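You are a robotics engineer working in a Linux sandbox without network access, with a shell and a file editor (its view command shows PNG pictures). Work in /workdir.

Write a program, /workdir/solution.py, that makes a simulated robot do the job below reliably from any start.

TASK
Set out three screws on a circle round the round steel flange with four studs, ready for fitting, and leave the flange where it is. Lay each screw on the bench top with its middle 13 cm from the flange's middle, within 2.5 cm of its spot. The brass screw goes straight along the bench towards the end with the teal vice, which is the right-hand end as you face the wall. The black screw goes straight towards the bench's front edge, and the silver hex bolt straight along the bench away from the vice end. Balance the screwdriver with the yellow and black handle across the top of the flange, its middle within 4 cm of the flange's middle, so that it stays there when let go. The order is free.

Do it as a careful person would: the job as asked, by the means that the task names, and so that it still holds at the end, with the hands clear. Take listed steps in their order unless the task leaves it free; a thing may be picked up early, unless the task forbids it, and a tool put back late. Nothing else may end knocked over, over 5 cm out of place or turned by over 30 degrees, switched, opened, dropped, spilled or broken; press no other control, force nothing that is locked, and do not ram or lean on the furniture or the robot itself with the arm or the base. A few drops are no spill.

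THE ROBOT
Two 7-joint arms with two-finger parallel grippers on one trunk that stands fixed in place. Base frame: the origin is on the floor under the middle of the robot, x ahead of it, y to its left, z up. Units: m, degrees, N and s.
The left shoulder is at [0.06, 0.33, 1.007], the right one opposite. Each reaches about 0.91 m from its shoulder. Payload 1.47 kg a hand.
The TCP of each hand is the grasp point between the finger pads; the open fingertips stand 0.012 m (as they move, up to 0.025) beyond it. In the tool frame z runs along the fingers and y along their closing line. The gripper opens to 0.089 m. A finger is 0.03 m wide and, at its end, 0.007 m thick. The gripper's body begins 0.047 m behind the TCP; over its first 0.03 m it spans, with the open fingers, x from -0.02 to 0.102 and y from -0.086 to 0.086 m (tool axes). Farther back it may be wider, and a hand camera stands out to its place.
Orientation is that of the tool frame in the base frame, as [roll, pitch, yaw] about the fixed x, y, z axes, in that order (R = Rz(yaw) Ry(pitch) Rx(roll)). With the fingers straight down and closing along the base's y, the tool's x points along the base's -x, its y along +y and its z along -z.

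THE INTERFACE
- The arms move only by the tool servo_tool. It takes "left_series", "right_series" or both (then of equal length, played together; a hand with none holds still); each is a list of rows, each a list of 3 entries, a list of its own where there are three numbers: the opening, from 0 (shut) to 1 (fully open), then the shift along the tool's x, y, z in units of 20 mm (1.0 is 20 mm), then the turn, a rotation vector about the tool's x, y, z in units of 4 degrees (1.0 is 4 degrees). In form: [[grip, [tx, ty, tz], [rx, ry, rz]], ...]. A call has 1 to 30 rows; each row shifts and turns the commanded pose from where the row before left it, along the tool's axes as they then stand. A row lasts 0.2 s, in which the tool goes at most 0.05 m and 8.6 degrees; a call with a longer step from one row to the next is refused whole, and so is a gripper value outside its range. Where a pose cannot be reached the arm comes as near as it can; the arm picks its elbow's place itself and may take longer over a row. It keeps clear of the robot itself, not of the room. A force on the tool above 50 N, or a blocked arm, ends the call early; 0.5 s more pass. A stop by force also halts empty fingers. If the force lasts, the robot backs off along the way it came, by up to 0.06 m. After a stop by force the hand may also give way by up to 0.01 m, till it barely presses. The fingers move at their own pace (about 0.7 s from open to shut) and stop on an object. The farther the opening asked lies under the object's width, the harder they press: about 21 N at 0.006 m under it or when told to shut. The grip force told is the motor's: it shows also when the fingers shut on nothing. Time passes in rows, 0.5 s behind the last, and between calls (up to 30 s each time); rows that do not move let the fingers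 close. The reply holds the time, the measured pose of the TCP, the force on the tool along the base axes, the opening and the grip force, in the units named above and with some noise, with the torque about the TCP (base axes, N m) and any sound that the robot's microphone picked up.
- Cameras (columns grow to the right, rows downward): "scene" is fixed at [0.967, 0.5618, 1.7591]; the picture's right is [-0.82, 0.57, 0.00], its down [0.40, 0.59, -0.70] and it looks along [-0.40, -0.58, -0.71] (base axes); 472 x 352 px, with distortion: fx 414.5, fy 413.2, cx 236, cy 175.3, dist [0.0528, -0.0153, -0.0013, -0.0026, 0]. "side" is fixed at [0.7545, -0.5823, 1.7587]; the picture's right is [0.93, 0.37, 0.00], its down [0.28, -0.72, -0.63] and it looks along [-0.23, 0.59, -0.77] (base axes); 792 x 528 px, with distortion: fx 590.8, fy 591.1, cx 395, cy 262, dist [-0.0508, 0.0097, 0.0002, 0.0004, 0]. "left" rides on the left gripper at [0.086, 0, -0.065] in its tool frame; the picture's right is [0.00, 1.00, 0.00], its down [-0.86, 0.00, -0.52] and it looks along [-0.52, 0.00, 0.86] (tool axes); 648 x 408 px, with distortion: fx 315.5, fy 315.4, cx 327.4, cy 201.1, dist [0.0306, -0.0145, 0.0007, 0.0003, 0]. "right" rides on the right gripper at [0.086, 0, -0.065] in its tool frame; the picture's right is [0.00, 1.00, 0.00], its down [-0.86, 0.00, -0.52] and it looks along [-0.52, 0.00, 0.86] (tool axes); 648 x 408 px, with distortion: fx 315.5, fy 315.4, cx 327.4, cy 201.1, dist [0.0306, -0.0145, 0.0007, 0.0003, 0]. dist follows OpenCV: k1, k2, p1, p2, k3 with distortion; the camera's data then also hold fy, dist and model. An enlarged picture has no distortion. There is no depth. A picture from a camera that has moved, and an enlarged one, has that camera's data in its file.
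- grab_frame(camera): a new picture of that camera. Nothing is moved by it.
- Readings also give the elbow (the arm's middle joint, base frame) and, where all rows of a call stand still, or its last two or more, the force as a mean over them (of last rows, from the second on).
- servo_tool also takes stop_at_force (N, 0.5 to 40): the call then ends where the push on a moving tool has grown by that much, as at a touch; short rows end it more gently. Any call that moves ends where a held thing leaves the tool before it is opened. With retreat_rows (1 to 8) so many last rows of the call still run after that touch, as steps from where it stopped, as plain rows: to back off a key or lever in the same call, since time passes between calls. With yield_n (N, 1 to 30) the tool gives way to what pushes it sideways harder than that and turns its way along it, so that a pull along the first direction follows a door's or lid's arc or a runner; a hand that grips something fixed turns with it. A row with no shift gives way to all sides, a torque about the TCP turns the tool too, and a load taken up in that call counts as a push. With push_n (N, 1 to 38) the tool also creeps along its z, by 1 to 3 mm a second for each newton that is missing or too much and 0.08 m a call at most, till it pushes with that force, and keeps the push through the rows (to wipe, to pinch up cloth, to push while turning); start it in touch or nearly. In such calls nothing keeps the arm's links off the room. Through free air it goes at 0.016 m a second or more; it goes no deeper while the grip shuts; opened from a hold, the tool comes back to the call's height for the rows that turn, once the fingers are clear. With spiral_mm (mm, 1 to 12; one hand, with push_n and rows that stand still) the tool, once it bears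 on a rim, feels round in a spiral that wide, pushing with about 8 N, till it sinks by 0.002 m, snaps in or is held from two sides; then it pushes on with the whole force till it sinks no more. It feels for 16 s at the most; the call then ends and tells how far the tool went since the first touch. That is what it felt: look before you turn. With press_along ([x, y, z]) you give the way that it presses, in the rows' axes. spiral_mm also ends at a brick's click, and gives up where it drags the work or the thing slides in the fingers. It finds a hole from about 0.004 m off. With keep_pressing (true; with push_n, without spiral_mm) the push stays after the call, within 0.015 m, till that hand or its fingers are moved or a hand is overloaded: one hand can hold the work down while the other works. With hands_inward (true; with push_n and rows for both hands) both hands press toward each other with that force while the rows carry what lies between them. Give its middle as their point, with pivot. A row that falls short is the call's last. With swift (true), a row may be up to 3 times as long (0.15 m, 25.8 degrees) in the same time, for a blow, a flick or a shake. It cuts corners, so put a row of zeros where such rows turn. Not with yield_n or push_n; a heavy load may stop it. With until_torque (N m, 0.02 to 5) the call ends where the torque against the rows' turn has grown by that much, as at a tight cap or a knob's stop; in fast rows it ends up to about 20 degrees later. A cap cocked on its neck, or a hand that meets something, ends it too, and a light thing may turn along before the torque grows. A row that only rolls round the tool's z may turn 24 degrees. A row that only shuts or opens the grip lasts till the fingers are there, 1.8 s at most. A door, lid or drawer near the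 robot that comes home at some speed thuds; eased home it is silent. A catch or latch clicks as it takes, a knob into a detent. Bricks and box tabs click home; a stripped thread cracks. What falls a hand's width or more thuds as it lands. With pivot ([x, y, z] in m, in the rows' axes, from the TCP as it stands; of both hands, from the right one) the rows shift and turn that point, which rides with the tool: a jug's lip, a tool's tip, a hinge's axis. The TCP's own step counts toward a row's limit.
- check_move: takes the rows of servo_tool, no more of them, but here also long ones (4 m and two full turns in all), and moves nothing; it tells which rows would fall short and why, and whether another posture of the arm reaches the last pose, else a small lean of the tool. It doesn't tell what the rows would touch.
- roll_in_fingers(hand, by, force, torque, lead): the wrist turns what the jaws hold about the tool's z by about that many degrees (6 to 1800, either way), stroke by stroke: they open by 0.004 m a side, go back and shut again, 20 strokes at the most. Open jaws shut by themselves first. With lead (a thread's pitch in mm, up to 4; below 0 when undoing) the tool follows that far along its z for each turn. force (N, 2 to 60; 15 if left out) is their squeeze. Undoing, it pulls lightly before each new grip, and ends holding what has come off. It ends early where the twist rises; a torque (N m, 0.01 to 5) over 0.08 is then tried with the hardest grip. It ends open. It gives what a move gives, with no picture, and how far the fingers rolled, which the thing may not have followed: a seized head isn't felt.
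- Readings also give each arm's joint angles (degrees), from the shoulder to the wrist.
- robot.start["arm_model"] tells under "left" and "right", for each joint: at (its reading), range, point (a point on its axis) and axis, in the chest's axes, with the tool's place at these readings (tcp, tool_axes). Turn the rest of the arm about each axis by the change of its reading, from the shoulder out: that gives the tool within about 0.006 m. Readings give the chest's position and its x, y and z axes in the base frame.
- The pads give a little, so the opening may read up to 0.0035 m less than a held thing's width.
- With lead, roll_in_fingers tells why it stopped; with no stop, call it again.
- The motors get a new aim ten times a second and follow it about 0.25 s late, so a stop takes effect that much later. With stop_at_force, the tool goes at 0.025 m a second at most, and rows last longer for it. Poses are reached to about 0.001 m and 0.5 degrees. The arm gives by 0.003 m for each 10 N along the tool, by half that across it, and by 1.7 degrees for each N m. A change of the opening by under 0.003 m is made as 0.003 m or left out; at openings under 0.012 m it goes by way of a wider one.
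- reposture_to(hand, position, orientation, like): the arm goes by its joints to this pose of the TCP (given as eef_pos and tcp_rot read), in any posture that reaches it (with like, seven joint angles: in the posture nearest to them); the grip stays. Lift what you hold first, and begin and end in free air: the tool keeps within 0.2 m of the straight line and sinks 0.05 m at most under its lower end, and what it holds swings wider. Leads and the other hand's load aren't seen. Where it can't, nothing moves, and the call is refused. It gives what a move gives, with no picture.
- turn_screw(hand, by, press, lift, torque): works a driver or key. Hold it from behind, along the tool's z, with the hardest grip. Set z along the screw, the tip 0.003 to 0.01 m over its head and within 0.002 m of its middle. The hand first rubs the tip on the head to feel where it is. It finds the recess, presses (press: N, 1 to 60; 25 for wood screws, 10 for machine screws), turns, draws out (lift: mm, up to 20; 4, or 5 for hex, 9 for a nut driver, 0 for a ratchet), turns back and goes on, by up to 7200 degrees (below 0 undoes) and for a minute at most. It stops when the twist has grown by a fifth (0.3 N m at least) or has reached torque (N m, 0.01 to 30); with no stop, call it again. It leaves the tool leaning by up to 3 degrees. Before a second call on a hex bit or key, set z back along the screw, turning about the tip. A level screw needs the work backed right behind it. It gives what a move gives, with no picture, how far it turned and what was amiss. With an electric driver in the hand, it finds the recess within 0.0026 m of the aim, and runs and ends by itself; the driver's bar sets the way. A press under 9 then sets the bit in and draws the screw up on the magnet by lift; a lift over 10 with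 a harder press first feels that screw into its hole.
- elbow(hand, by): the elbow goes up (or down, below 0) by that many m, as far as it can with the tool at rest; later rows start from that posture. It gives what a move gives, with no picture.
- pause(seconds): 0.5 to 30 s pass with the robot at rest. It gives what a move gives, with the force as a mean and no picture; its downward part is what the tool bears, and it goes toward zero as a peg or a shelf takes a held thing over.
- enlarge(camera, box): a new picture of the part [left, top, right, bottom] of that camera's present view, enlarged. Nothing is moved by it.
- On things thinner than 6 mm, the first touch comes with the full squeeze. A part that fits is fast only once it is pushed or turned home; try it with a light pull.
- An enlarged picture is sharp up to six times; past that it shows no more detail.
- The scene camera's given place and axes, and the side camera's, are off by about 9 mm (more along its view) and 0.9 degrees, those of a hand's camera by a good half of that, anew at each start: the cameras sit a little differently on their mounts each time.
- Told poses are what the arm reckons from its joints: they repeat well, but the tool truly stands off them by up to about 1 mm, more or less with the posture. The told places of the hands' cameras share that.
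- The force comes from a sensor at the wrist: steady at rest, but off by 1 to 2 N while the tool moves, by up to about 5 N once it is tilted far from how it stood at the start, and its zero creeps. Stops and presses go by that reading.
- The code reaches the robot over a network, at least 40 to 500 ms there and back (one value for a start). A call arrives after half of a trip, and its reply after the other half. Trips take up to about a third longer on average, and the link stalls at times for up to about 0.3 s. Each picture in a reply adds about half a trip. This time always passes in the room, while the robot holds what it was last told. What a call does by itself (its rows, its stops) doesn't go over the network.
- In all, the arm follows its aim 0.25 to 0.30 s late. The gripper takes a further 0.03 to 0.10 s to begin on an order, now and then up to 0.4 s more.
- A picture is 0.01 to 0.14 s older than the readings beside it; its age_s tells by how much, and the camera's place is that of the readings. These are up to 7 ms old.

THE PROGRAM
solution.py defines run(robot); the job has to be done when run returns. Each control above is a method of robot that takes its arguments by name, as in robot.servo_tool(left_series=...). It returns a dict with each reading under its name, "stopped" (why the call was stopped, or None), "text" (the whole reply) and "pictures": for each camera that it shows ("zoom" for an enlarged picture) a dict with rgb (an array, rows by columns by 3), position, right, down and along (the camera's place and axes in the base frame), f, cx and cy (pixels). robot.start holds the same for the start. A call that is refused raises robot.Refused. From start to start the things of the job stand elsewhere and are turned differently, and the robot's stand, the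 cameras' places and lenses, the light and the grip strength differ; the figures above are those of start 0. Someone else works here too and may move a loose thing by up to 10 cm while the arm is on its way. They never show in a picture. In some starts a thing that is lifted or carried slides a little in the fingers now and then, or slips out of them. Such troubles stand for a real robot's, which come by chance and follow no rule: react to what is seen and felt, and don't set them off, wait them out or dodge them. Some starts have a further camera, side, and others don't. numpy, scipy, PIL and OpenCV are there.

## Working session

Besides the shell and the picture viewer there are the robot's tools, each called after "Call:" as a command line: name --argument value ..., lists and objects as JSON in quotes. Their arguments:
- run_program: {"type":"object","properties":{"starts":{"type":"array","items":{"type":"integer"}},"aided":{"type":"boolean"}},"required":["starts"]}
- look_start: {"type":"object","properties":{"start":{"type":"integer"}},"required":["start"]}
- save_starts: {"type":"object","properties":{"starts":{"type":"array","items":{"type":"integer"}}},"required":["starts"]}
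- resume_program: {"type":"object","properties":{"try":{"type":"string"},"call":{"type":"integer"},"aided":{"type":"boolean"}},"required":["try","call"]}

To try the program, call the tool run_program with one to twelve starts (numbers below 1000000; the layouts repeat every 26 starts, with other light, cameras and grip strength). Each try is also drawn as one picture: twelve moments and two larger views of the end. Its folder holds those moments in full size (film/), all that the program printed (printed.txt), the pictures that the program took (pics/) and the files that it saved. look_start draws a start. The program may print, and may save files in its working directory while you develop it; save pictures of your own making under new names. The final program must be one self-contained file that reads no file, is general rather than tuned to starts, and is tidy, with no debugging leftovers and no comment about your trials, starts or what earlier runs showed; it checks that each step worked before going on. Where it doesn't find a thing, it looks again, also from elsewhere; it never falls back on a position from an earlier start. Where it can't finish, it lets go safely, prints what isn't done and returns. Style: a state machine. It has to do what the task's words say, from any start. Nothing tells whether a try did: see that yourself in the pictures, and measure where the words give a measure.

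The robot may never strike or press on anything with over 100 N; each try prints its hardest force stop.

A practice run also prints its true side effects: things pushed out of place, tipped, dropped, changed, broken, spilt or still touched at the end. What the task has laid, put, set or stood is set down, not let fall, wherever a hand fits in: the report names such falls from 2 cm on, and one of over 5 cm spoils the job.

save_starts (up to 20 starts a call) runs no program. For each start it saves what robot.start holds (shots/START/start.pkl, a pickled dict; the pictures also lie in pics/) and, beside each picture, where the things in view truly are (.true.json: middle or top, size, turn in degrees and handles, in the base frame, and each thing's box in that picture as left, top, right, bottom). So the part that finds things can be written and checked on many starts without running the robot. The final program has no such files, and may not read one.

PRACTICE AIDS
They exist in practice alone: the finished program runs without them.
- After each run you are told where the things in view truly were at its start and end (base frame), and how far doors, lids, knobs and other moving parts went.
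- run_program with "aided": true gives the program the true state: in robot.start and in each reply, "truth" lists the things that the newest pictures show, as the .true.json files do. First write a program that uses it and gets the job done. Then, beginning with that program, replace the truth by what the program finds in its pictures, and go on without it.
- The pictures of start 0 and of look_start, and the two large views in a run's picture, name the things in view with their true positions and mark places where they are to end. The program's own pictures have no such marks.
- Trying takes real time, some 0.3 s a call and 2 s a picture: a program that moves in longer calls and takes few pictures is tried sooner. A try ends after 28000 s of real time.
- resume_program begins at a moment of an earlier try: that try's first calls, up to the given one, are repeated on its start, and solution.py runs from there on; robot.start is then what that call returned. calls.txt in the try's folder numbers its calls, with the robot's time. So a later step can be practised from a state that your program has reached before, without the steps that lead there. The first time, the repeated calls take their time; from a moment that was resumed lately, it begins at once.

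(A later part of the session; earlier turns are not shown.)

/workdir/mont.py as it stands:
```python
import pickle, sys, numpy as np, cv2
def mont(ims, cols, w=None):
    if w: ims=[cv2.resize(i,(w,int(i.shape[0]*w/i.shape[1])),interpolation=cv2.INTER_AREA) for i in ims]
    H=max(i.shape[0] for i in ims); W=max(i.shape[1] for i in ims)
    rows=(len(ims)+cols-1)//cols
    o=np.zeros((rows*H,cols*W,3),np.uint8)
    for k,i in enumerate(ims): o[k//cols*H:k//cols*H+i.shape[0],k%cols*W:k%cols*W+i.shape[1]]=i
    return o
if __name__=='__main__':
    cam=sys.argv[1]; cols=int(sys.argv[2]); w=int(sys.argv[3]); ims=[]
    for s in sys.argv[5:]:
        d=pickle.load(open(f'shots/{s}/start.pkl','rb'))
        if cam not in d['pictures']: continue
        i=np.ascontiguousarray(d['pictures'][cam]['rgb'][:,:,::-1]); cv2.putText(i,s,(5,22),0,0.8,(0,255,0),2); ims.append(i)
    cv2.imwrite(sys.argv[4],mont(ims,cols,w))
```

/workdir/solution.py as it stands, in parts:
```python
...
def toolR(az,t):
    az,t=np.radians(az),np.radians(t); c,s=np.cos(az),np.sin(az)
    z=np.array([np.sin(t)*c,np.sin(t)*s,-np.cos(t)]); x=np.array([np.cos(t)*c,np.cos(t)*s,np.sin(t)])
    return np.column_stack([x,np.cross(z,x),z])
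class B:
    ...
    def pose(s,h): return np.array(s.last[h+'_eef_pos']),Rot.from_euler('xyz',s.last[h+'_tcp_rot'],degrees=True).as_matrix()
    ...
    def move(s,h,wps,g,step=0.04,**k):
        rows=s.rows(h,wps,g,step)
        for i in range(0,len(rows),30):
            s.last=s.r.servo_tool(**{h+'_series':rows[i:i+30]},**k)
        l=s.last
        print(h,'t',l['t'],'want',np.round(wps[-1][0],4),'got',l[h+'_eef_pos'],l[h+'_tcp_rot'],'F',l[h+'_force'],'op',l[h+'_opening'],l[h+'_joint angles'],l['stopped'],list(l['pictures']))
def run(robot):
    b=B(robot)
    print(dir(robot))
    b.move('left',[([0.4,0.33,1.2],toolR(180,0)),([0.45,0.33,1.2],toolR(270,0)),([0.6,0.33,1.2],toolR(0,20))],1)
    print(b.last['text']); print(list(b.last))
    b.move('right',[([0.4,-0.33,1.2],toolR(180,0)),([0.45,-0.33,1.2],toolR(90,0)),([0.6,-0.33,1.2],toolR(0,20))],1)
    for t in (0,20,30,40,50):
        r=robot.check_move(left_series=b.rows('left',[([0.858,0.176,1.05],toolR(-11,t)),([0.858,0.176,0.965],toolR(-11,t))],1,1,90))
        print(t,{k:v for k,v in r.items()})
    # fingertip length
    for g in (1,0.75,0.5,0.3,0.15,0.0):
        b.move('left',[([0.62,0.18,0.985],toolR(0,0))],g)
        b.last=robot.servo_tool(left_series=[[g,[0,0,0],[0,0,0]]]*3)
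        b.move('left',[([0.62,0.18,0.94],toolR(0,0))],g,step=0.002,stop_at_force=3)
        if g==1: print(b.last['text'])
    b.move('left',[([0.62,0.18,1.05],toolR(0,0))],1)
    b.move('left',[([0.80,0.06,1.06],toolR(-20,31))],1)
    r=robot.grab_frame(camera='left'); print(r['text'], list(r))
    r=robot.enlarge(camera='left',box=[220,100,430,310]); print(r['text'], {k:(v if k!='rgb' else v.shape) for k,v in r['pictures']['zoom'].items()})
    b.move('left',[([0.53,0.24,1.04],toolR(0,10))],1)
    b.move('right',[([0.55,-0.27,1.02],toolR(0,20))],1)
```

```bash
cd /workdir; ls -R runs/003_start0 | head -60; cut -c1-900 runs/003_start0/printed.txt | head -75; head -20 runs/003_start0/calls.txt | cut -c1-200
```

```text
runs/003_start0:
calls.txt
film
film.png
pics
printed.txt
solution.py

runs/003_start0/film:
00_0s.png
01_7s.png
02_14s.png
03_19s.png
04_26s.png
05_31s.png
06_45s.png
07_51s.png
08_58s.png
09_63s.png
10_69s.png
11_69s.png

runs/003_start0/pics:
000_left.json
000_left.png
000_right.json
000_right.png
000_scene.json
000_scene.png
000_side.json
000_side.png
037_left.json
037_left.png
038_zoom.json
038_zoom.png
['Refused', '__class__', '__delattr__', '__dict__', '__dir__', '__doc__', '__eq__', '__firstlineno__', '__format__', '__ge__', '__getattr__', '__getattribute__', '__getstate__', '__gt__', '__hash__', '__init__', '__init_subclass__', '__le__', '__lt__', '__module__', '__ne__', '__new__', '__reduce__', '__reduce_ex__', '__repr__', '__setattr__', '__sizeof__', '__static_attributes__', '__str__', '__subclasshook__', '__weakref__', '_answer', '_n', 'start']
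left t 6.6 want [0.6  0.33 1.2 ] got [0.599, 0.331, 1.2003] [180.0, -19.9, 0.2] F [0.0, 0.3, 0.4] op 0.0888 [33.4, -0.8, -33.0, 85.9, -0.6, 74.9, 0.5] None []
t: 6.6
left_eef_pos: [0.599, 0.331, 1.2003]
left_tcp_rot: [180.0, -19.9, 0.2]
left_force: [0.0, 0.3, 0.4]
left_ft_torque: [-0.02, 0.01, 0.0]
left_opening: 0.0888
left_grip_force: 0.1
left_joint angles: [33.4, -0.8, -33.0, 85.9, -0.6, 74.9, 0.5]
left_elbow: [0.1089, 0.332, 1.3009]
right_eef_pos: [0.3683, -0.1305, 1.1688]
right_tcp_rot: [179.9, 0.1, -180.0]
right_force: [0.1, 0.0, -0.1]
right_ft_torque: [-0.01, 0.01, 0.0]
right_opening: 0.0888
right_grip_force: 0.2
right_joint angles: [62.2, -20.0, -22.0, 101.9, -7.4, 96.6, -139.6]
right_elbow: [0.0521, -0.387, 1.299]
left joints allow a turn about the tool's z of: [170.0, -170.0]
chest position: [0.0, 0.0003, 1.007]
chest axes: [[1.0, 0.0, 0.0], [0.0, 1.0, -0.0001], [0.0, 0.0001, 1.0]]
['stopped', 'text', 't', 'left_eef_pos', 'left_tcp_rot', 'left_force', 'left_ft_torque', 'left_opening', 'left_grip_force', 'left_joint angles', 'left_elbow', 'right_eef_pos', 'right_tcp_rot', 'right_force', 'right_ft_torque', 'right_opening', 'right_grip_force', 'right_joint angles', 'right_elbow', "left joints allow a turn about the tool's z of", 'chest position', 'chest axes', 'truth', 'pictures']
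right t 13.5 want [ 0.6  -0.33  1.2 ] got [0.6, -0.3298, 1.2] [-179.9, -20.0, -0.3] F [0.3, 0.5, -0.3] op 0.0888 [27.9, -0.8, -27.5, 86.0, -0.5, 74.7, 0.7] None []
0 {'stopped': None, 'text': 'left hand would fall short: row 1, 2 (row 1: the arm is stretched; short by 0.177 m and 12.0 degrees; no clear posture reaches the last pose from here)', 'left hand would fall short': 'row 1, 2 (row 1: the arm is stretched; short by 0.177 m and 12.0 degrees; no clear posture reaches the last pose from here)', 'truth': [{'name': 'eighty millimetre brass screw', 'centre': [0.563, -0.318, 0.947], 'size': [0.084, 0.012, 0.015], 'yaw': 180.0, 'tilt': 0, 'foot_top_z': [0.94, 0.954]}, {'name': 'window workbench', 'top': [0.8, 0.2, 0.94], 'size': [0.6, 1.7], 'yaw': 180.0}, {'name': 'eighty millimetre black screw', 'centre': [0.544, -0.228, 0.947], 'size': [0.084, 0.012, 0.015], 'yaw': 180.0, 'tilt': 0, 'foot_top_z': [0.94, 0.954]}, {'name': 'sixty millimetre hex bolt', 'centre': [0.538, 0.065, 0.948], 'size': [0.06, 0.015, 0.017], 'yaw': 180.0, 'tilt': 2, 'foot_top_z
20 {'stopped': None, 'text': 'left hand would fall short: row 1, 2 (row 1: the arm is stretched; short by 0.091 m and 3.0 degrees; no clear posture reaches the last pose from here; it does with the tool turned by [-6.0, -29.0, 0.0] degrees about the base axes)', 'left hand would fall short': 'row 1, 2 (row 1: the arm is stretched; short by 0.091 m and 3.0 degrees; no clear posture reaches the last pose from here; it does with the tool turned by [-6.0, -29.0, 0.0] degrees about the base axes)', 'truth': [{'name': 'eighty millimetre brass screw', 'centre': [0.563, -0.318, 0.947], 'size': [0.084, 0.012, 0.015], 'yaw': 180.0, 'tilt': 0, 'foot_top_z': [0.94, 0.954]}, {'name': 'window workbench', 'top': [0.8, 0.2, 0.94], 'size': [0.6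, 1.7], 'yaw': 180.0}, {'name': 'eighty millimetre black screw', 'centre': [0.544, -0.228, 0.947], 'size': [0.084, 0.012, 0.015], 'yaw': 180.0, 'tilt': 0, 'foot_to
30 {'stopped': None, 'text': 'left hand would fall short: row 1 (row 1: the arm is stretched; short by 0.022 m and 1.0 degrees; another posture of the arm reaches the last pose)', 'left hand would fall short': 'row 1 (row 1: the arm is stretched; short by 0.022 m and 1.0 degrees; another posture of the arm reaches the last pose)', 'truth': [{'name': 'eighty millimetre brass screw', 'centre': [0.563, -0.318, 0.947], 'size': [0.084, 0.012, 0.015], 'yaw': 180.0, 'tilt': 0, 'foot_top_z': [0.94, 0.954]}, {'name': 'window workbench', 'top': [0.8, 0.2, 0.94], 'size': [0.6, 1.7], 'yaw': 180.0}, {'name': 'eighty millimetre black screw', 'centre': [0.544, -0.228, 0.947], 'size': [0.084, 0.012, 0.015], 'yaw': 180.0, 'tilt': 0, 'foot_top_z': [0.94, 0.954]}, {'name': 'sixty millimetre hex bolt', 'centre': [0.538, 0.065, 0.948], 'size': [0.06, 0.015, 0.017], 'yaw': 180.0, 'tilt': 2, 'foot_top_z': [0.9
40 {'stopped': None, 'text': 'every row is in reach', 'every row is in reach': '', 'truth': [{'name': 'eighty millimetre brass screw', 'centre': [0.563, -0.318, 0.947], 'size': [0.084, 0.012, 0.015], 'yaw': 180.0, 'tilt': 0, 'foot_top_z': [0.94, 0.954]}, {'name': 'window workbench', 'top': [0.8, 0.2, 0.94], 'size': [0.6, 1.7], 'yaw': 180.0}, {'name': 'eighty millimetre black screw', 'centre': [0.544, -0.228, 0.947], 'size': [0.084, 0.012, 0.015], 'yaw': 180.0, 'tilt': 0, 'foot_top_z': [0.94, 0.954]}, {'name': 'sixty millimetre hex bolt', 'centre': [0.538, 0.065, 0.948], 'size': [0.06, 0.015, 0.017], 'yaw': 180.0, 'tilt': 2, 'foot_top_z': [0.938, 0.958]}, {'name': 'flat screwdriver', 'centre': [0.512, 0.286, 0.955], 'size': [0.214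, 0.034, 0.031], 'yaw': 91.0, 'tilt': 0, 'foot_top_z': [0.94, 0.971], 'handles': [[0.514, 0.226, 0.955]]}, {'name': 'blank flange', 'centre': [0.858, 0.046, 0.95
50 {'stopped': None, 'text': 'every row is in reach', 'every row is in reach': '', 'truth': [{'name': 'eighty millimetre brass screw', 'centre': [0.563, -0.318, 0.947], 'size': [0.084, 0.012, 0.015], 'yaw': 180.0, 'tilt': 0, 'foot_top_z': [0.94, 0.954]}, {'name': 'window workbench', 'top': [0.8, 0.2, 0.94], 'size': [0.6, 1.7], 'yaw': 180.0}, {'name': 'eighty millimetre black screw', 'centre': [0.544, -0.228, 0.947], 'size': [0.084, 0.012, 0.015], 'yaw': 180.0, 'tilt': 0, 'foot_top_z': [0.94, 0.954]}, {'name': 'sixty millimetre hex bolt', 'centre': [0.538, 0.065, 0.948], 'size': [0.06, 0.015, 0.017], 'yaw': 180.0, 'tilt': 2, 'foot_top_z': [0.938, 0.958]}, {'name': 'flat screwdriver', 'centre': [0.512, 0.286, 0.955], 'size': [0.214, 0.034, 0.031], 'yaw': 91.0, 'tilt': 0, 'foot_top_z': [0.94, 0.971], 'handles': [[0.514, 0.226, 0.955]]}, {'name': 'blank flange', 'centre': [0.858, 0.046, 0.95
left t 17.7 want [0.62  0.18  0.985] got [0.621, 0.1809, 0.9852] [-180.0, 0.0, 0.2] F [0.2, -0.3, 0.6] op 0.0888 [38.1, 23.5, -29.2, 86.1, 11.8, 73.4, 7.7] None []
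left t 24.0 want [0.62 0.18 0.94] got [0.6211, 0.18, 0.9514] [-180.0, 0.0, 0.2] F [-0.1, -0.1, 0.0] op 0.0888 [38.0, 24.5, -28.4, 90.3, 12.3, 68.3, 7.3] stopped in row 19 (left hand): the force on the tool changed by as much as was asked; the commanded pose now lies on the row's line, as far along as the tool got []
t: 24.0
left_eef_pos: [0.6211, 0.18, 0.9514]
left_tcp_rot: [-180.0, 0.0, 0.2]
left_force: [-0.1, -0.1, 0.0]
left_ft_torque: [0.01, 0.01, 0.01]
left_opening: 0.0888
left_grip_force: 0.0
left_joint angles: [38.0, 24.5, -28.4, 90.3, 12.3, 68.3, 7.3]
left_elbow: [0.2039, 0.249, 1.255]
right_eef_pos: [0.6001, -0.3297, 1.1996]
right_tcp_rot: [180.0, -20.1, -0.1]
right_force: [0.3, 0.2, -0.3]
right_ft_torque: [-0.02, 0.03, 0.0]
right_opening: 0.0888
right_grip_force: 0.0
right_joint angles: [27.9, -0.8, -27.5, 86.1, -0.6, 74.5, 0.5]
right_elbow: [0.1089, -0.332, 1.3009]
left joints allow a turn about the tool's z of: [190.0, -190.0]
chest position: [0.0, 0.0002, 1.007]
chest axes: [[1.0, 0.0, 0.0], [0.0, 1.0, 0.0], [0.0, 0.0, 1.0]]
stopped in row 19 (left hand): the force on the tool changed by as much as was asked; the commanded pose now lies on the row's line, as far along as the tool got
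left t 25.6 want [0.62  0.18  0.985] got [0.6196, 0.1803, 0.985] [179.9, 0.0, 0.2] F [0.1, -0.2, 0.1] op 0.0668 [37.7, 23.1, -28.5, 86.7, 11.3, 73.1, 8.0] None []
left t 31.2 want [0.62 0.18 0.94] got [0.6199, 0.18, 0.9587] [-180.0, 0.0, 0.2] F [-0.3, -0.2, 0.9] op 0.0668 [37.6, 23.9, -27.9, 89.8, 11.7, 69.3, 7.7] stopped in row 16 (left hand): the force on the tool changed by as much as was asked; the commanded pose now lies on the row's line, as far along as the tool got []
left t 32.8 want [0.62  0.18  0.985] got [0.6198, 0.1802, 0.9848] [180.0, 0.0, -0.3] F [0.0, -0.2, -0.1] op 0.0441 [37.2, 23.0, -27.9, 86.7, 11.0, 73.1, 7.7] None []
left t 37.9 want [0.62 0.18 0.94] got [0.62, 0.1802, 0.9629] [180.0, 0.0, -0.3] F [0.4, -0.3, 0.7] op 0.0441 [37.1, 23.7, -27.4, 89.3, 11.4, 69.8, 7.4] stopped in row 13 (left hand): the force on the tool changed by as much as was asked; the commanded pose now lies on the row's line, as far along as the tool got []
left t 39.5 want [0.62  0.18  0.985] got [0.6196, 0.18, 0.9848] [180.0, 0.0, 0.2] F [0.1, -0.2, -0.1] op 0.0269 [37.0, 22.9, -27.5, 86.6, 10.9, 73.1, 8.3] None []
left t 44.6 want [0.62 0.18 0.94] got [0.6197, 0.1798, 0.9643] [180.0, 0.1, 0.2] F [-0.3, 0.2, 0.3] op 0.0269 [36.9, 23.6, -27.0, 89.2, 11.2, 70.0, 8.1] stopped in row 13 (left hand): the force on the tool changed by as much as was asked; the commanded pose now lies on the row's line, as far along as the tool got []
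left t 46.2 want [0.62  0.18  0.985] got [0.6196, 0.1801, 0.9849] [179.9, -0.2, -0.3] F [0.1, 0.2, 0.1] op 0.0128 [36.6, 22.7, -27.0, 86.9, 10.6, 72.7, 8.0] None []
left t 51.3 want [0.62 0.18 0.94] got [0.6197, 0.1802, 0.9644] [-180.0, -0.1, -0.3] F [-0.5, -0.3, 0.5] op 0.0128 [36.5, 23.3, -26.6, 89.4, 10.9, 69.7, 7.8] stopped in row 13 (left hand): the force on the tool changed by as much as was asked; the commanded pose now lies on the row's line, as far along as the tool got []
left t 52.4 want [0.62  0.18  0.985] got [0.6199, 0.1797, 0.9843] [-180.0, -0.1, 0.2] F [-0.1, 0.0, -0.3] op 0.0 [36.3, 22.8, -26.6, 86.8, 10.5, 72.8, 8.6] None []
left t 57.5 want [0.62 0.18 0.94] got [0.6205, 0.1802, 0.9633] [-180.0, -0.1, 0.2] F [-0.3, 0.1, 0.7] op 0.0 [36.2, 23.4, -26.2, 89.3, 10.8, 69.7, 8.3] stopped in row 13 (left hand): the force on the tool changed by as much as was asked; the commanded pose now lies on the row's line, as far along as the tool got []
left t 59.0 want [0.62 0.18 1.05] got [0.6201, 0.1793, 1.0495] [-179.8, 0.2, -0.2] F [0.4, 0.3, -0.7] op 0.0888 [34.3, 23.0, -25.8, 75.5, 9.7, 83.9, 9.0] None []
left t 61.9 want [0.8  0.06 1.06] got [0.8007, 0.0603, 1.062] [179.8, -31.1, -19.8] F [-0.3, 0.2, -0.4] op 0.0888 [27.3, 48.2, -17.0, 44.1, 15.5, 58.0, -5.2] None []
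taken ['stopped', 'text', 'taken', 'truth', 'pictures']
1.96 times; it has an f, cx and cy of its own {'position': array([0.8386, 0.0473, 1.1621]), 'right': array([-0.3421, -0.9397,  0.0035]), 'down': array([-9.397e-01,  3.421e-01,  3.000e-04]), 'along': array([-0.0014, -0.0033, -1.    ]), 'f': 618.6, 'cx': 328.6, 'cy': 197.7, 'age_s': 0.051, 'rgb': (411, 648, 3)}
left t 66.6 want [0.53 0.24 1.04] got [0.5291, 0.2397, 1.0399] [-179.8, -9.9, 0.0] F [0.0, 0.0, -0.3] op 0.0888 [40.2, -8.8, -26.5, 116.1, -7.3, 62.3, 16.5] None []
right t 68.7 want [ 0.55 -0.27  1.02] got [0.5492, -0.2702, 1.02] [180.0, -20.1, -0.1] F [0.2, 0.5, -0.2] op 0.0888 [28.9, -11.8, -19.8, 126.6, -10.0, 45.0, 14.8] None []
1 6.6 s servo_tool
2 13.5 s servo_tool
3 13.9 s check_move
4 14.2 s check_move
5 14.6 s check_move
6 15.0 s check_move
7 15.3 s check_move
8 17.7 s servo_tool
9 19.2 s servo_tool
10 24.0 s servo_tool
11 25.6 s servo_tool
12 27.1 s servo_tool
13 31.2 s servo_tool
14 32.8 s servo_tool
15 34.3 s servo_tool
16 37.9 s servo_tool
17 39.5 s servo_tool
18 41.0 s servo_tool
19 44.6 s servo_tool
20 46.2 s servo_tool
```

View /workdir/runs/003_start0/film.png

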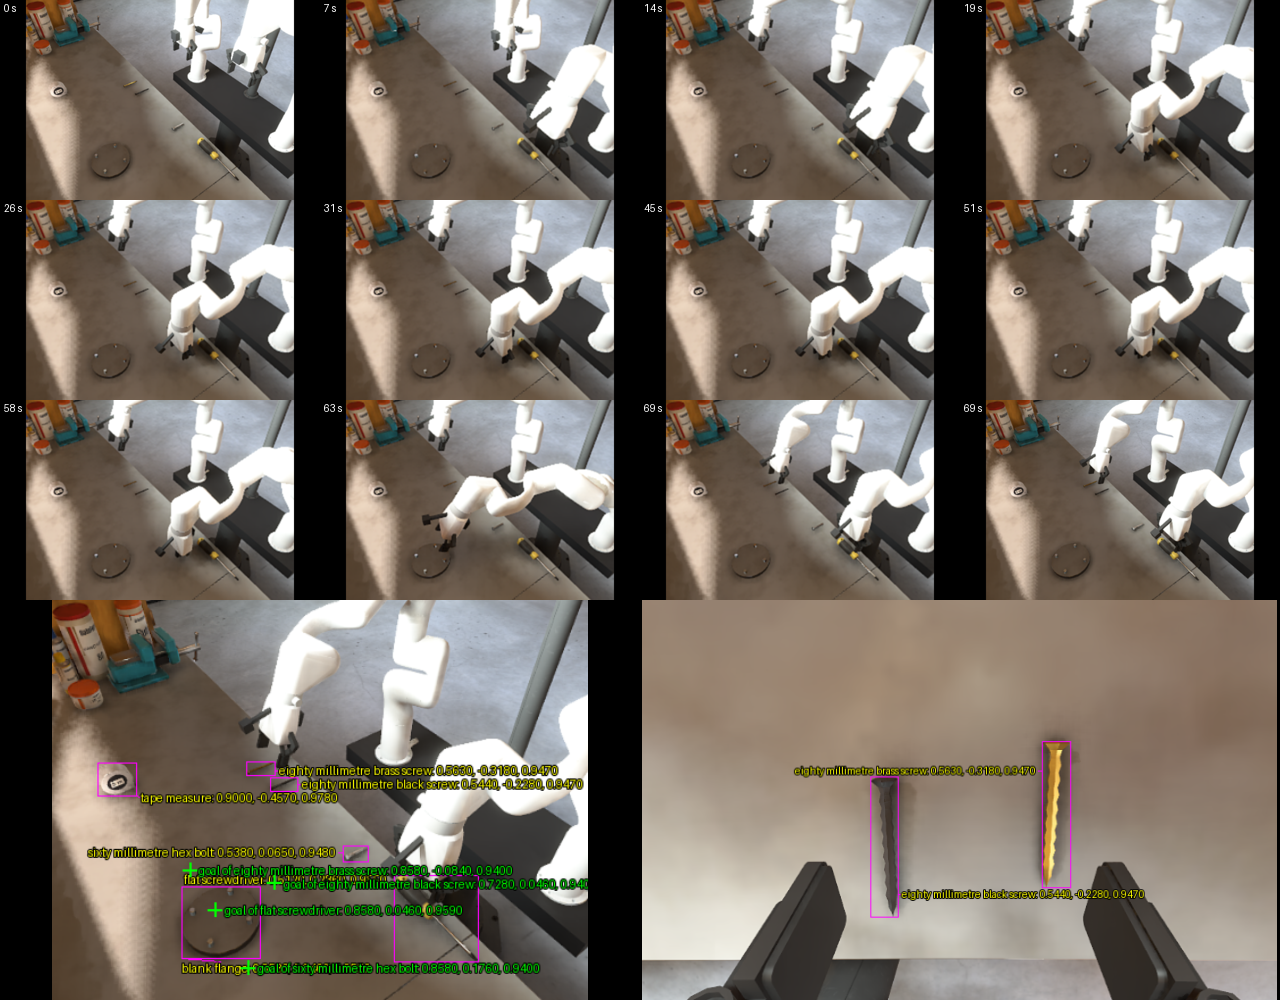

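View /workdir/runs/003_start0/pics/037_left.png

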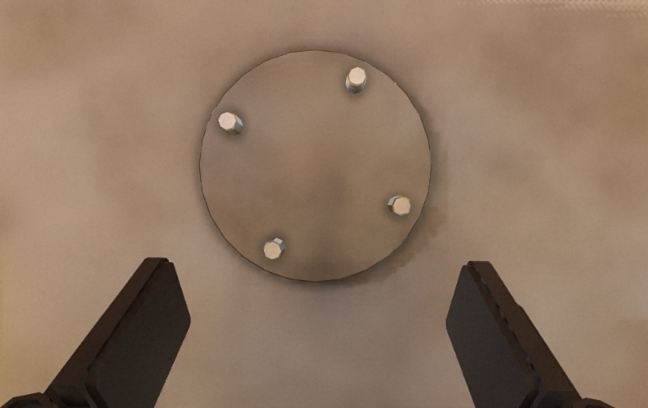

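```bash
cd /workdir; python3 mont.py left 4 400 tmp/a.png 1 2 7 14 19 15 5 9; python3 mont.py side 4 400 tmp/b.png 1 2 7 14 19 15 5 9; python3 -c "
import cv2,numpy as np
cv2.imwrite('tmp/c.png',np.vstack([cv2.imread('tmp/a.png'),cv2.imread('tmp/b.png')]))"; python3 -c "
import pickle
for s in range(40):
    d=pickle.load(open(f'shots/{s}/start.pkl','rb')); p=d['pictures']['left']
    print(s,len(d['pictures']),p['f'],p['rgb'].shape,d['pictures']['right']['f'],d['left_joint angles'],d['right_joint angles'])
" | head -28
```

```text
0 4 315.5 (408, 648, 3) 315.5 [66.3, -25.1, -25.0, 95.0, -10.9, 107.9, -140.1] [62.2, -20.0, -22.1, 101.9, -7.4, 96.6, -139.6]
1 4 315.5 (408, 648, 3) 315.5 [54.0, -18.9, -16.2, 100.4, -5.3, 97.7, -142.1] [66.5, -27.5, -25.2, 102.7, -11.6, 102.4, -138.6]
2 4 315.5 (408, 648, 3) 315.5 [56.8, -21.0, -18.6, 103.8, -6.5, 96.2, -141.2] [-54.3, -12.4, 5.1, 98.2, 1.1, 94.2, 130.8]
3 4 315.5 (408, 648, 3) 315.5 [33.4, -5.5, 4.5, 81.4, 0.5, 104.1, -142.0] [68.5, -36.6, -25.1, 104.5, -15.5, 108.8, -137.2]
4 4 315.5 (408, 648, 3) 315.5 [32.8, -7.5, 3.1, 80.9, 0.3, 106.6, -144.2] [-44.5, -12.3, -6.9, 97.5, -1.5, 94.7, 128.5]
5 4 315.5 (408, 648, 3) 315.5 [51.8, -17.1, -15.5, 88.5, -4.9, 108.1, -144.7] [57.1, -14.8, -19.0, 87.1, -5.0, 106.9, -142.5]
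6 4 315.5 (408, 648, 3) 315.5 [66.5, -19.8, -25.5, 92.3, -8.7, 105.6, -140.0] [46.5, -9.9, -10.7, 79.5, -2.0, 110.4, -144.7]
7 4 315.5 (408, 648, 3) 315.5 [74.8, -54.7, -30.2, 107.9, -28.1, 119.6, -138.6] [77.5, -51.9, -32.5, 106.3, -28.5, 117.7, -138.1]
8 4 315.5 (408, 648, 3) 315.5 [39.1, -11.1, 5.4, 80.2, 1.2, 111.0, -135.2] [68.3, -22.2, -26.5, 92.3, -10.2, 107.4, -139.6]
9 4 315.5 (408, 648, 3) 315.5 [67.9, -20.9, -26.4, 91.3, -9.5, 107.4, -139.9] [64.2, -14.1, -24.7, 81.1, -6.4, 111.6, -142.2]
10 4 315.5 (408, 648, 3) 315.5 [54.5, -17.7, -16.1, 103.4, -4.8, 93.7, -141.1] [65.7, -26.3, -24.6, 94.7, -11.3, 109.2, -140.3]
11 4 315.5 (408, 648, 3) 315.5 [34.3, -6.7, 4.6, 89.0, 0.6, 97.7, -140.9] [68.8, -34.2, -25.3, 99.4, -14.4, 111.4, -137.9]
12 4 315.5 (408, 648, 3) 315.5 [49.6, -17.1, -12.7, 98.4, -3.8, 98.3, -143.1] [-40.5, -11.1, -3.7, 93.4, -0.7, 97.6, 135.7]
13 4 315.5 (408, 648, 3) 315.5 [72.2, -43.2, -26.0, 109.9, -18.5, 109.4, -133.8] [44.0, -7.7, 4.6, 81.9, 0.6, 105.8, -131.3]
14 4 315.5 (408, 648, 3) 315.5 [50.5, -0.7, 3.2, 77.0, 0.0, 103.8, -126.3] [-62.7, -29.0, 21.7, 99.8, 10.7, 107.1, 139.8]
15 4 315.5 (408, 648, 3) 315.5 [60.1, -40.4, -19.3, 99.2, -14.1, 118.8, -142.0] [35.7, -3.1, 4.5, 81.2, 0.3, 101.9, -139.8]
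16 4 315.5 (408, 648, 3) 315.5 [43.5, -14.4, 0.7, 84.6, 0.1, 109.9, -135.7] [-32.5, -13.8, -18.3, 100.8, -4.3, 92.3, 129.5]
17 4 315.5 (408, 648, 3) 315.5 [38.6, -16.6, 3.2, 85.3, 1.0, 111.3, -138.0] [64.2, -23.8, -23.9, 101.6, -9.6, 100.2, -139.5]
18 4 315.5 (408, 648, 3) 315.5 [67.1, -31.8, -25.7, 108.8, -13.4, 100.2, -137.6] [68.2, -21.4, -26.5, 92.2, -9.8, 106.9, -139.6]
19 4 315.5 (408, 648, 3) 315.5 [-52.2, -14.1, 12.4, 83.2, 3.2, 110.7, 140.9] [-105.8, -28.6, 84.7, 91.3, 28.6, 91.4, 158.7]
20 4 315.5 (408, 648, 3) 315.5 [50.1, -40.3, -16.9, 119.2, -11.1, 99.7, -144.9] [40.4, -11.4, 4.6, 81.8, 1.0, 109.6, -134.8]
21 4 315.5 (408, 648, 3) 315.5 [46.2, -17.4, -11.1, 92.8, -3.4, 104.3, -145.3] [62.0, -17.6, -22.5, 90.4, -6.9, 105.9, -141.4]
22 4 315.5 (408, 648, 3) 315.5 [43.0, -14.6, 4.8, 102.1, 1.2, 92.4, -132.4] [66.3, -40.3, -22.8, 103.2, -15.9, 113.9, -138.0]
23 4 315.5 (408, 648, 3) 315.5 [55.8, -15.5, -17.8, 89.5, -4.9, 105.2, -142.8] [65.8, -27.1, -25.1, 107.7, -11.2, 97.1, -138.2]
24 4 315.5 (408, 648, 3) 315.5 [72.0, -30.3, -28.6, 106.7, -14.2, 100.1, -135.7] [40.1, -12.6, 3.7, 81.0, 0.8, 111.6, -135.9]
25 4 315.5 (408, 648, 3) 315.5 [61.8, -37.6, -22.6, 112.7, -13.9, 102.3, -139.4] [35.4, -6.6, 3.4, 87.7, 0.4, 98.9, -141.1]
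26 4 315.5 (408, 648, 3) 315.5 [60.5, -27.8, -21.7, 107.6, -9.9, 98.4, -140.6] [62.1, -17.3, -22.4, 91.2, -6.7, 104.7, -141.1]
27 4 315.5 (408, 648, 3) 315.5 [68.6, -31.0, -26.4, 106.9, -13.5, 101.1, -137.2] [-31.5, -10.7, -8.6, 91.6, -1.6, 98.9, 139.8]
```

View /workdir/tmp/c.png

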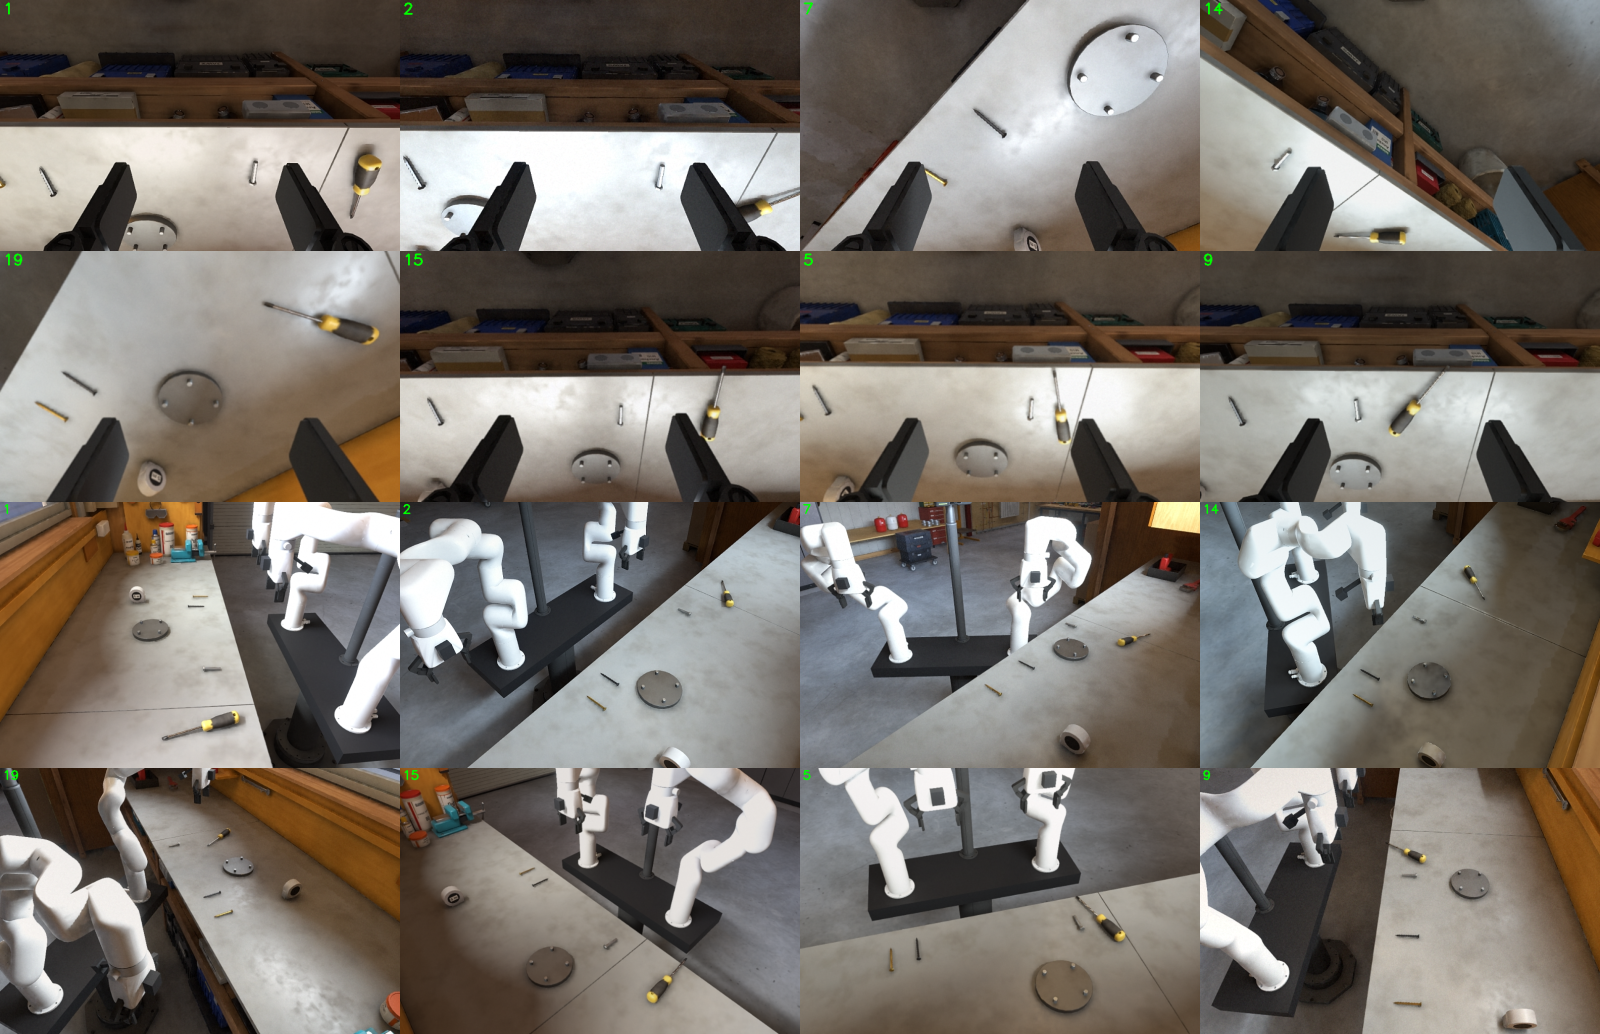

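```bash
cd /workdir; cp solution.py tmp/exp1.py; python3 - <<'E'
s=open('tmp/exp1.py').read()
s=s[:s.index('def run(robot)')].replace("l[h+'_joint angles'],l['stopped'],list(l['pictures'])","l[h+'_ft_torque'],l[h+'_joint angles'],(l['stopped'] or '')[:40]")
s+='''
def T(b,n):
    for t in b.last['truth']:
        if n in t['name']: return t
def run(robot):
    b=B(robot)
    def tr(n):
        r=robot.grab_frame(camera='scene')
        for t in r['truth']:
            if n in t['name']: print('   TRUE',t['name'][-11:],t['centre'],t['yaw'],t['tilt'],t['foot_top_z'])
    def grip(h,g):
        b.last=robot.servo_tool(**{h+'_series':[[g,[0,0,0],[0,0,0]]]*2}); print('   grip',g,b.last[h+'_opening'],b.last[h+'_grip_force'],b.last[h+'_force'],b.last['t'])
    b.move('left',[([0.4,0.33,1.2],toolR(180,0)),([0.45,0.33,1.2],toolR(270,0)),([0.5,0.4,1.2],toolR(0,20))],1)
    b.move('right',[([0.4,-0.33,1.2],toolR(180,0)),([0.45,-0.33,1.2],toolR(90,0)),([0.6,-0.33,1.2],toolR(0,20))],1)
    h='right'; g=0.3
    for t in (10,20,30,45,55):
        b.move(h,[([0.68,-0.25,0.98],toolR(0,t))],g)
        b.move(h,[([0.68,-0.25,0.94],toolR(0,t))],g,step=0.002,stop_at_force=3)
    b.move(h,[([0.68,-0.25,1.03],toolR(0,45))],g)
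    def job(h,n,c,az,t,goal,az2,g,up=0.001,g2=None):
        tt=np.radians(t); off=0.0243*np.sin(tt)-0.012*np.cos(tt)*min(1,t/30)
        a=np.array([np.cos(np.radians(az)),np.sin(np.radians(az))]); a2=np.array([np.cos(np.radians(az2)),np.sin(np.radians(az2))])
        p=np.array(c)-off*a; q=np.array(goal)-off*a2
        b.move(h,[([*p,1.03],toolR(az,t))],1); robot.grab_frame(camera=h)
        b.move(h,[([*p,1.01],toolR(az,t))],g); grip(h,g)
        b.move(h,[([*p,0.98],toolR(az,t))],g)
        b.move(h,[([*p,0.94],toolR(az,t))],g,step=0.002,stop_at_force=3)
        z=b.pose(h)[0][2]+up
        b.move(h,[([*p,z],toolR(az,t))],g); grip(h,0); tr(n)
        b.move(h,[([*p,z+0.04],toolR(az,t))],0,step=0.015); tr(n); robot.grab_frame(camera=h)
        b.last=robot.pause(seconds=1); print(b.last[h+'_force'],b.last[h+'_ft_torque'])
        b.move(h,[([*q,z+0.04],toolR(az2,t))],0,step=0.03); tr(n);  robot.grab_frame(camera=h)
        b.move(h,[([*q,z-0.01],toolR(az2,t))],0,step=0.002,stop_at_force=3); tr(n)
        grip(h,g2 or g); tr(n)
        b.move(h,[([*q,z+0.07],toolR(az2,t))],g2 or g); tr(n); robot.grab_frame(camera=h)
    job('right','brass',[0.563,-0.318],0,42,[0.858,-0.084],17,0.3)
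    job('right','black',[0.544,-0.228],0,20,[0.728,0.046],25,0.3)
    b.move('right',[([0.5,-0.4,1.2],toolR(0,20))],1)
    job('left','hex',[0.538,0.065],0,38,[0.858,0.176],-11,0.35)
    b.move('left',[([0.6,0.2,1.1],toolR(45,20))],1)
    job('left','screwdriver',[0.513,0.241],91,42,[0.835,0.046],0,0.62,up=0.003,g2=0.5)
    b.move('left',[([0.5,0.4,1.2],toolR(0,20))],1)
'''
open('solution.py','w').write(s)
E
```

```text
(no output)
```

Call:
run_program --starts '[0]' --aided true

```text
start 0: the program ran to its end; ended at 178 s after 108 calls; force stops 0; side effects: none; picture: runs/004_start0/film.png
truly, at the start (base frame, m): eighty millimetre brass screw middle [0.563, -0.318, 0.947], turned 180.0 degrees; window workbench top [0.8, 0.2, 0.94], turned 180.0 degrees; eighty millimetre black screw middle [0.544, -0.228, 0.947], turned 180.0 degrees; sixty millimetre hex bolt middle [0.538, 0.065, 0.948], turned 180.0 degrees; flat screwdriver middle [0.512, 0.286, 0.955], turned 91.0 degrees; blank flange middle [0.858, 0.046, 0.955], turned 180.0 degrees
truly, at the end (base frame, m): eighty millimetre brass screw middle [0.86, -0.087, 0.946], turned -162.0 degrees; window workbench top [0.8, 0.2, 0.94], turned 180.0 degrees; eighty millimetre black screw middle [0.727, 0.045, 0.947], turned -155.0 degrees; sixty millimetre hex bolt middle [0.856, 0.177, 0.948], turned 168.0 degrees; flat screwdriver middle [0.879, 0.05, 0.971], turned 1.0 degrees; blank flange middle [0.858, 0.046, 0.955], turned 180.0 degrees
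.3, 69.6] 
left t 145.1 want [0.5131 0.2337 1.03  ] got [0.5135, 0.2327, 1.0307] [-179.6, -42.3, 90.8] F [0.0, -0.4, -0.2] op 0.0888 [0.08, 0.0, 0.02] [28.7, 11.4, 1.8, 97.9, -35.4, 95.3, 126.1] 
left t 147.4 want [0.5131 0.2337 1.01  ] got [0.5122, 0.2335, 1.0093] [-179.9, -42.0, 91.0] F [0.2, -0.6, -0.1] op 0.0548 [0.08, 0.02, 0.03] [28.4, 11.5, 1.8, 101.1, -35.2, 92.1, 127.9] 
   grip 0.62 0.0548 0.2 [0.1, -0.5, -0.4] 148.8
left t 149.9 want [0.5131 0.2337 0.98  ] got [0.5137, 0.2336, 0.9803] [180.0, -42.1, 91.1] F [0.4, -0.8, 0.2] op 0.0548 [0.08, 0.04, 0.05] [28.2, 13.0, 1.7, 103.6, -35.5, 88.6, 130.0] 
left t 152.7 want [0.5131 0.2337 0.94  ] got [0.5141, 0.2333, 0.9659] [-179.9, -42.0, 90.9] F [-0.1, -0.4, 0.3] op 0.0548 [0.1, 0.03, 0.0] [28.1, 13.9, 1.6, 104.8, -35.5, 86.9, 130.9] stopped in row 10 (left hand): the force
left t 153.9 want [0.5131 0.2337 0.9689] got [0.5128, 0.234, 0.9691] [-179.9, -42.0, 91.0] F [-0.3, 0.0, -0.4] op 0.0548 [0.04, -0.04, -0.03] [28.1, 13.4, 1.6, 104.9, -35.5, 87.2, 130.8] 
   grip 0 0.0328 21.0 [-0.2, -0.1, -0.4] 155.6
   TRUE screwdriver [0.512, 0.286, 0.955] 92.0 0 [0.94, 0.971]
left t 157.7 want [0.5131 0.2337 1.0089] got [0.5131, 0.2328, 1.0081] [180.0, -41.9, 91.0] F [-0.1, -0.4, -1.7] op 0.0328 [0.1, -0.01, -0.01] [28.4, 11.6, 1.8, 101.0, -35.2, 92.0, 127.9] 
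   TRUE screwdriver [0.512, 0.285, 0.994] 92.0 0 [0.979, 1.01]
[-0.1, -0.3, -1.5] [0.07, -0.01, -0.01]
left t 164.4 want [0.8277 0.046  1.0089] got [0.8282, 0.0462, 1.009] [179.9, -42.1, 0.0] F [-0.5, -0.4, -1.4] op 0.0323 [0.04, -0.08, 0.05] [14.9, 50.1, 16.1, 54.0, -40.5, 42.2, 43.0] 
   TRUE screwdriver [0.88, 0.048, 0.995] 1.0 5 [0.977, 1.012]
left t 169.3 want [0.8277 0.046  0.9589] got [0.8277, 0.0466, 0.9874] [179.8, -42.2, 0.1] F [-0.3, -0.2, 0.3] op 0.0315 [0.03, -0.12, 0.03] [14.9, 50.2, 14.9, 57.1, -41.5, 39.2, 45.2] stopped in row 15 (left hand): the force
   TRUE screwdriver [0.88, 0.048, 0.971] 1.0 7 [0.952, 0.991]
   grip 0.5 0.0447 0.0 [-0.5, -0.2, -0.2] 171.3
   TRUE screwdriver [0.879, 0.05, 0.971] 1.0 0 [0.956, 0.987]
left t 173.3 want [0.8277 0.046  1.0389] got [0.8272, 0.0461, 1.0382] [179.9, -42.0, 0.0] F [-0.1, -0.2, -0.4] op 0.0447 [0.03, -0.05, 0.02] [15.7, 50.0, 16.4, 49.6, -38.4, 46.3, 40.2] 
   TRUE screwdriver [0.879, 0.05, 0.971] 1.0 0 [0.956, 0.987]
left t 177.9 want [0.5 0.4 1.2] got [0.4996, 0.3992, 1.2018] [-179.8, -19.8, 0.0] F [0.2, -0.1, -0.8] op 0.0888 [0.02, -0.01, 0.02] [-18.6, -18.7, 6.1, 103.5, 6.1, 75.7, -13.0]
```

```bash
cd /workdir; sed -E 's/want \[[^]]*\] got//; s/\[[^]]*\] \[[^]]*\] (stopped.*)?$/\1/; s/stopped in row.*/TOUCH/' runs/004_start0/printed.txt | head -76 | grep -v "1\.0[0-9]*\] \[" | cut -c1-120; python3 -c "
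from mont import *
import glob
f=sorted(glob.glob('runs/004_start0/pics/*left.png')+glob.glob('runs/004_start0/pics/*right.png'))[2:]
cv2.imwrite('tmp/a.png',mont([cv2.imread(x) for x in f],4,460))"
```

```text
left t 6.6  [0.4996, 0.4001, 1.1994] [-179.9, -20.1, 0.1] F [-0.1, 0.2, 0.4] op 0.0888 
right t 13.5  [0.6003, -0.3299, 1.1999] [-179.8, -20.0, -0.4] F [0.3, 0.6, -0.3] op 0.0888 
right t 15.8  [0.6799, -0.2504, 0.98] [179.8, -9.9, 0.1] F [0.0, -0.1, 0.6] op 0.0269 
right t 18.3  [0.6793, -0.2502, 0.968] [179.8, -9.8, 0.2] F [0.2, 0.1, 0.4] op 0.0269 TOUCH
right t 19.6  [0.68, -0.2492, 0.9797] [-179.7, -20.3, 0.0] F [0.3, 0.5, -0.4] op 0.0269 
right t 21.9  [0.6806, -0.2491, 0.969] [-179.7, -20.2, 0.1] F [-0.3, 0.4, 0.2] op 0.0269 TOUCH
right t 23.3  [0.6791, -0.2505, 0.9806] [180.0, -30.0, 0.2] F [0.2, 0.8, -0.3] op 0.0269 
right t 25.9  [0.6797, -0.2505, 0.9696] [180.0, -29.9, 0.2] F [0.1, 0.5, 0.1] op 0.0269 TOUCH
right t 27.2  [0.6801, -0.2494, 0.9796] [179.5, -45.1, 0.0] F [0.4, 0.9, -0.6] op 0.0269 
right t 29.6  [0.6805, -0.2496, 0.9691] [179.5, -45.0, -0.1] F [0.6, 0.9, 0.0] op 0.0269 TOUCH
right t 31.0  [0.6801, -0.2502, 0.9793] [-179.4, -55.0, -0.3] F [0.8, 1.1, -0.8] op 0.0269 
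right t 33.7  [0.6798, -0.2502, 0.9672] [-179.4, -55.0, -0.3] F [0.4, 1.2, 0.1] op 0.0269 TOUCH
   grip 0.3 0.0265 0.0 [0.1, 0.8, -0.5] 41.9
right t 43.0  [0.5557, -0.318, 0.9799] [-179.7, -42.3, -0.4] F [0.5, 0.7, -0.7] op 0.0265 
right t 45.5  [0.5558, -0.3175, 0.9694] [-179.8, -42.3, 0.2] F [0.3, 0.7, -0.1] op 0.0265 TOUCH
right t 46.6  [0.5551, -0.3179, 0.9702] [179.7, -42.0, 0.0] F [0.4, 0.9, -0.4] op 0.0265 
   grip 0 0.0071 21.1 [0.3, 0.7, -0.4] 48.1
   TRUE brass screw [0.564, -0.319, 0.948] -179.0 8 [0.939, 0.956]
   TRUE brass screw [0.564, -0.319, 0.987] -179.0 9 [0.979, 0.996]
[0.4, 0.9, -0.6] [-0.08, -0.01, -0.07]
   TRUE brass screw [0.858, -0.084, 0.988] -162.0 8 [0.979, 0.996]
right t 64.3  [0.8516, -0.0864, 0.9697] [-179.8, -42.1, 17.2] F [0.4, 1.0, 0.5] op 0.0071 TOUCH
   TRUE brass screw [0.86, -0.085, 0.947] -162.0 9 [0.939, 0.955]
   grip 0.3 0.0273 0.1 [0.3, 0.9, 0.0] 66.3
   TRUE brass screw [0.86, -0.087, 0.946] -162.0 30 [0.937, 0.956]
   TRUE brass screw [0.86, -0.087, 0.946] -162.0 30 [0.937, 0.956]
   grip 0.3 0.0265 0.1 [0.4, 0.5, -0.2] 76.4
right t 77.5  [0.5436, -0.2284, 0.9798] [179.9, -20.3, 0.1] F [0.5, 0.4, -0.2] op 0.0265 
right t 79.8  [0.5438, -0.228, 0.9691] [-180.0, -20.3, 0.1] F [0.5, 0.2, 0.2] op 0.0265 TOUCH
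right t 80.9  [0.5436, -0.2279, 0.97] [-179.8, -19.9, 0.0] F [0.4, 0.4, -0.2] op 0.0265 
   grip 0 0.0071 21.0 [0.2, 0.3, -0.1] 82.6
   TRUE black screw [0.544, -0.229, 0.947] -180.0 1 [0.94, 0.955]
   TRUE black screw [0.543, -0.229, 0.987] 180.0 0 [0.98, 0.995]
[0.2, 0.6, -0.3] [-0.07, 0.02, -0.02]
   TRUE black screw [0.727, 0.046, 0.988] -155.0 0 [0.98, 0.995]
right t 98.2  [0.7259, 0.0454, 0.9701] [179.9, -20.2, 25.2] F [0.0, 0.3, 0.4] op 0.0071 TOUCH
   TRUE black screw [0.727, 0.045, 0.947] -155.0 0 [0.94, 0.955]
   grip 0.3 0.0273 0.1 [0.1, 0.4, -0.2] 100.2
   TRUE black screw [0.727, 0.045, 0.947] -155.0 0 [0.94, 0.954]
   TRUE black screw [0.727, 0.045, 0.947] -155.0 0 [0.94, 0.954]
right t 107.2  [0.4972, -0.3984, 1.2014] [-179.9, -19.9, -0.4] F [0.1, 0.1, 0.0] op 0.0888 
   grip 0.35 0.0309 0.0 [-0.4, -0.4, 0.0] 113.7
left t 114.8  [0.5321, 0.0652, 0.9798] [179.7, -38.2, 0.4] F [-0.6, -0.4, -0.3] op 0.0309 
left t 117.2  [0.5331, 0.0647, 0.968] [179.8, -38.1, 0.3] F [-0.2, -0.3, 0.4] op 0.0309 TOUCH
left t 118.3  [0.5321, 0.0656, 0.9688] [-179.7, -38.4, -0.5] F [0.0, -0.7, 0.0] op 0.0309 
   grip 0 0.0092 20.8 [0.2, -0.4, -0.1] 119.8
   TRUE re hex bolt [0.537, 0.066, 0.948] 179.0 3 [0.938, 0.958]
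   TRUE re hex bolt [0.538, 0.065, 0.989] 180.0 4 [0.979, 0.999]
[-0.3, -0.3, -1.2] [0.04, -0.11, 0.03]
   TRUE re hex bolt [0.859, 0.176, 0.987] 169.0 2 [0.978, 0.996]
left t 134.9  [0.8512, 0.1768, 0.9696] [179.8, -38.5, -11.2] F [0.1, -0.6, 0.4] op 0.0092 TOUCH
   TRUE re hex bolt [0.857, 0.177, 0.948] 168.0 2 [0.939, 0.958]
   grip 0.35 0.0313 0.1 [-0.6, -0.2, -0.1] 137.2
   TRUE re hex bolt [0.856, 0.177, 0.948] 168.0 2 [0.938, 0.958]
   TRUE re hex bolt [0.856, 0.177, 0.948] 168.0 2 [0.938, 0.958]
left t 142.8  [0.5998, 0.2011, 1.1006] [179.6, -20.3, 44.9] F [0.0, -0.5, -0.1] op 0.0888 
   grip 0.62 0.0548 0.2 [0.1, -0.5, -0.4] 148.8
left t 149.9  [0.5137, 0.2336, 0.9803] [180.0, -42.1, 91.1] F [0.4, -0.8, 0.2] op 0.0548 
```

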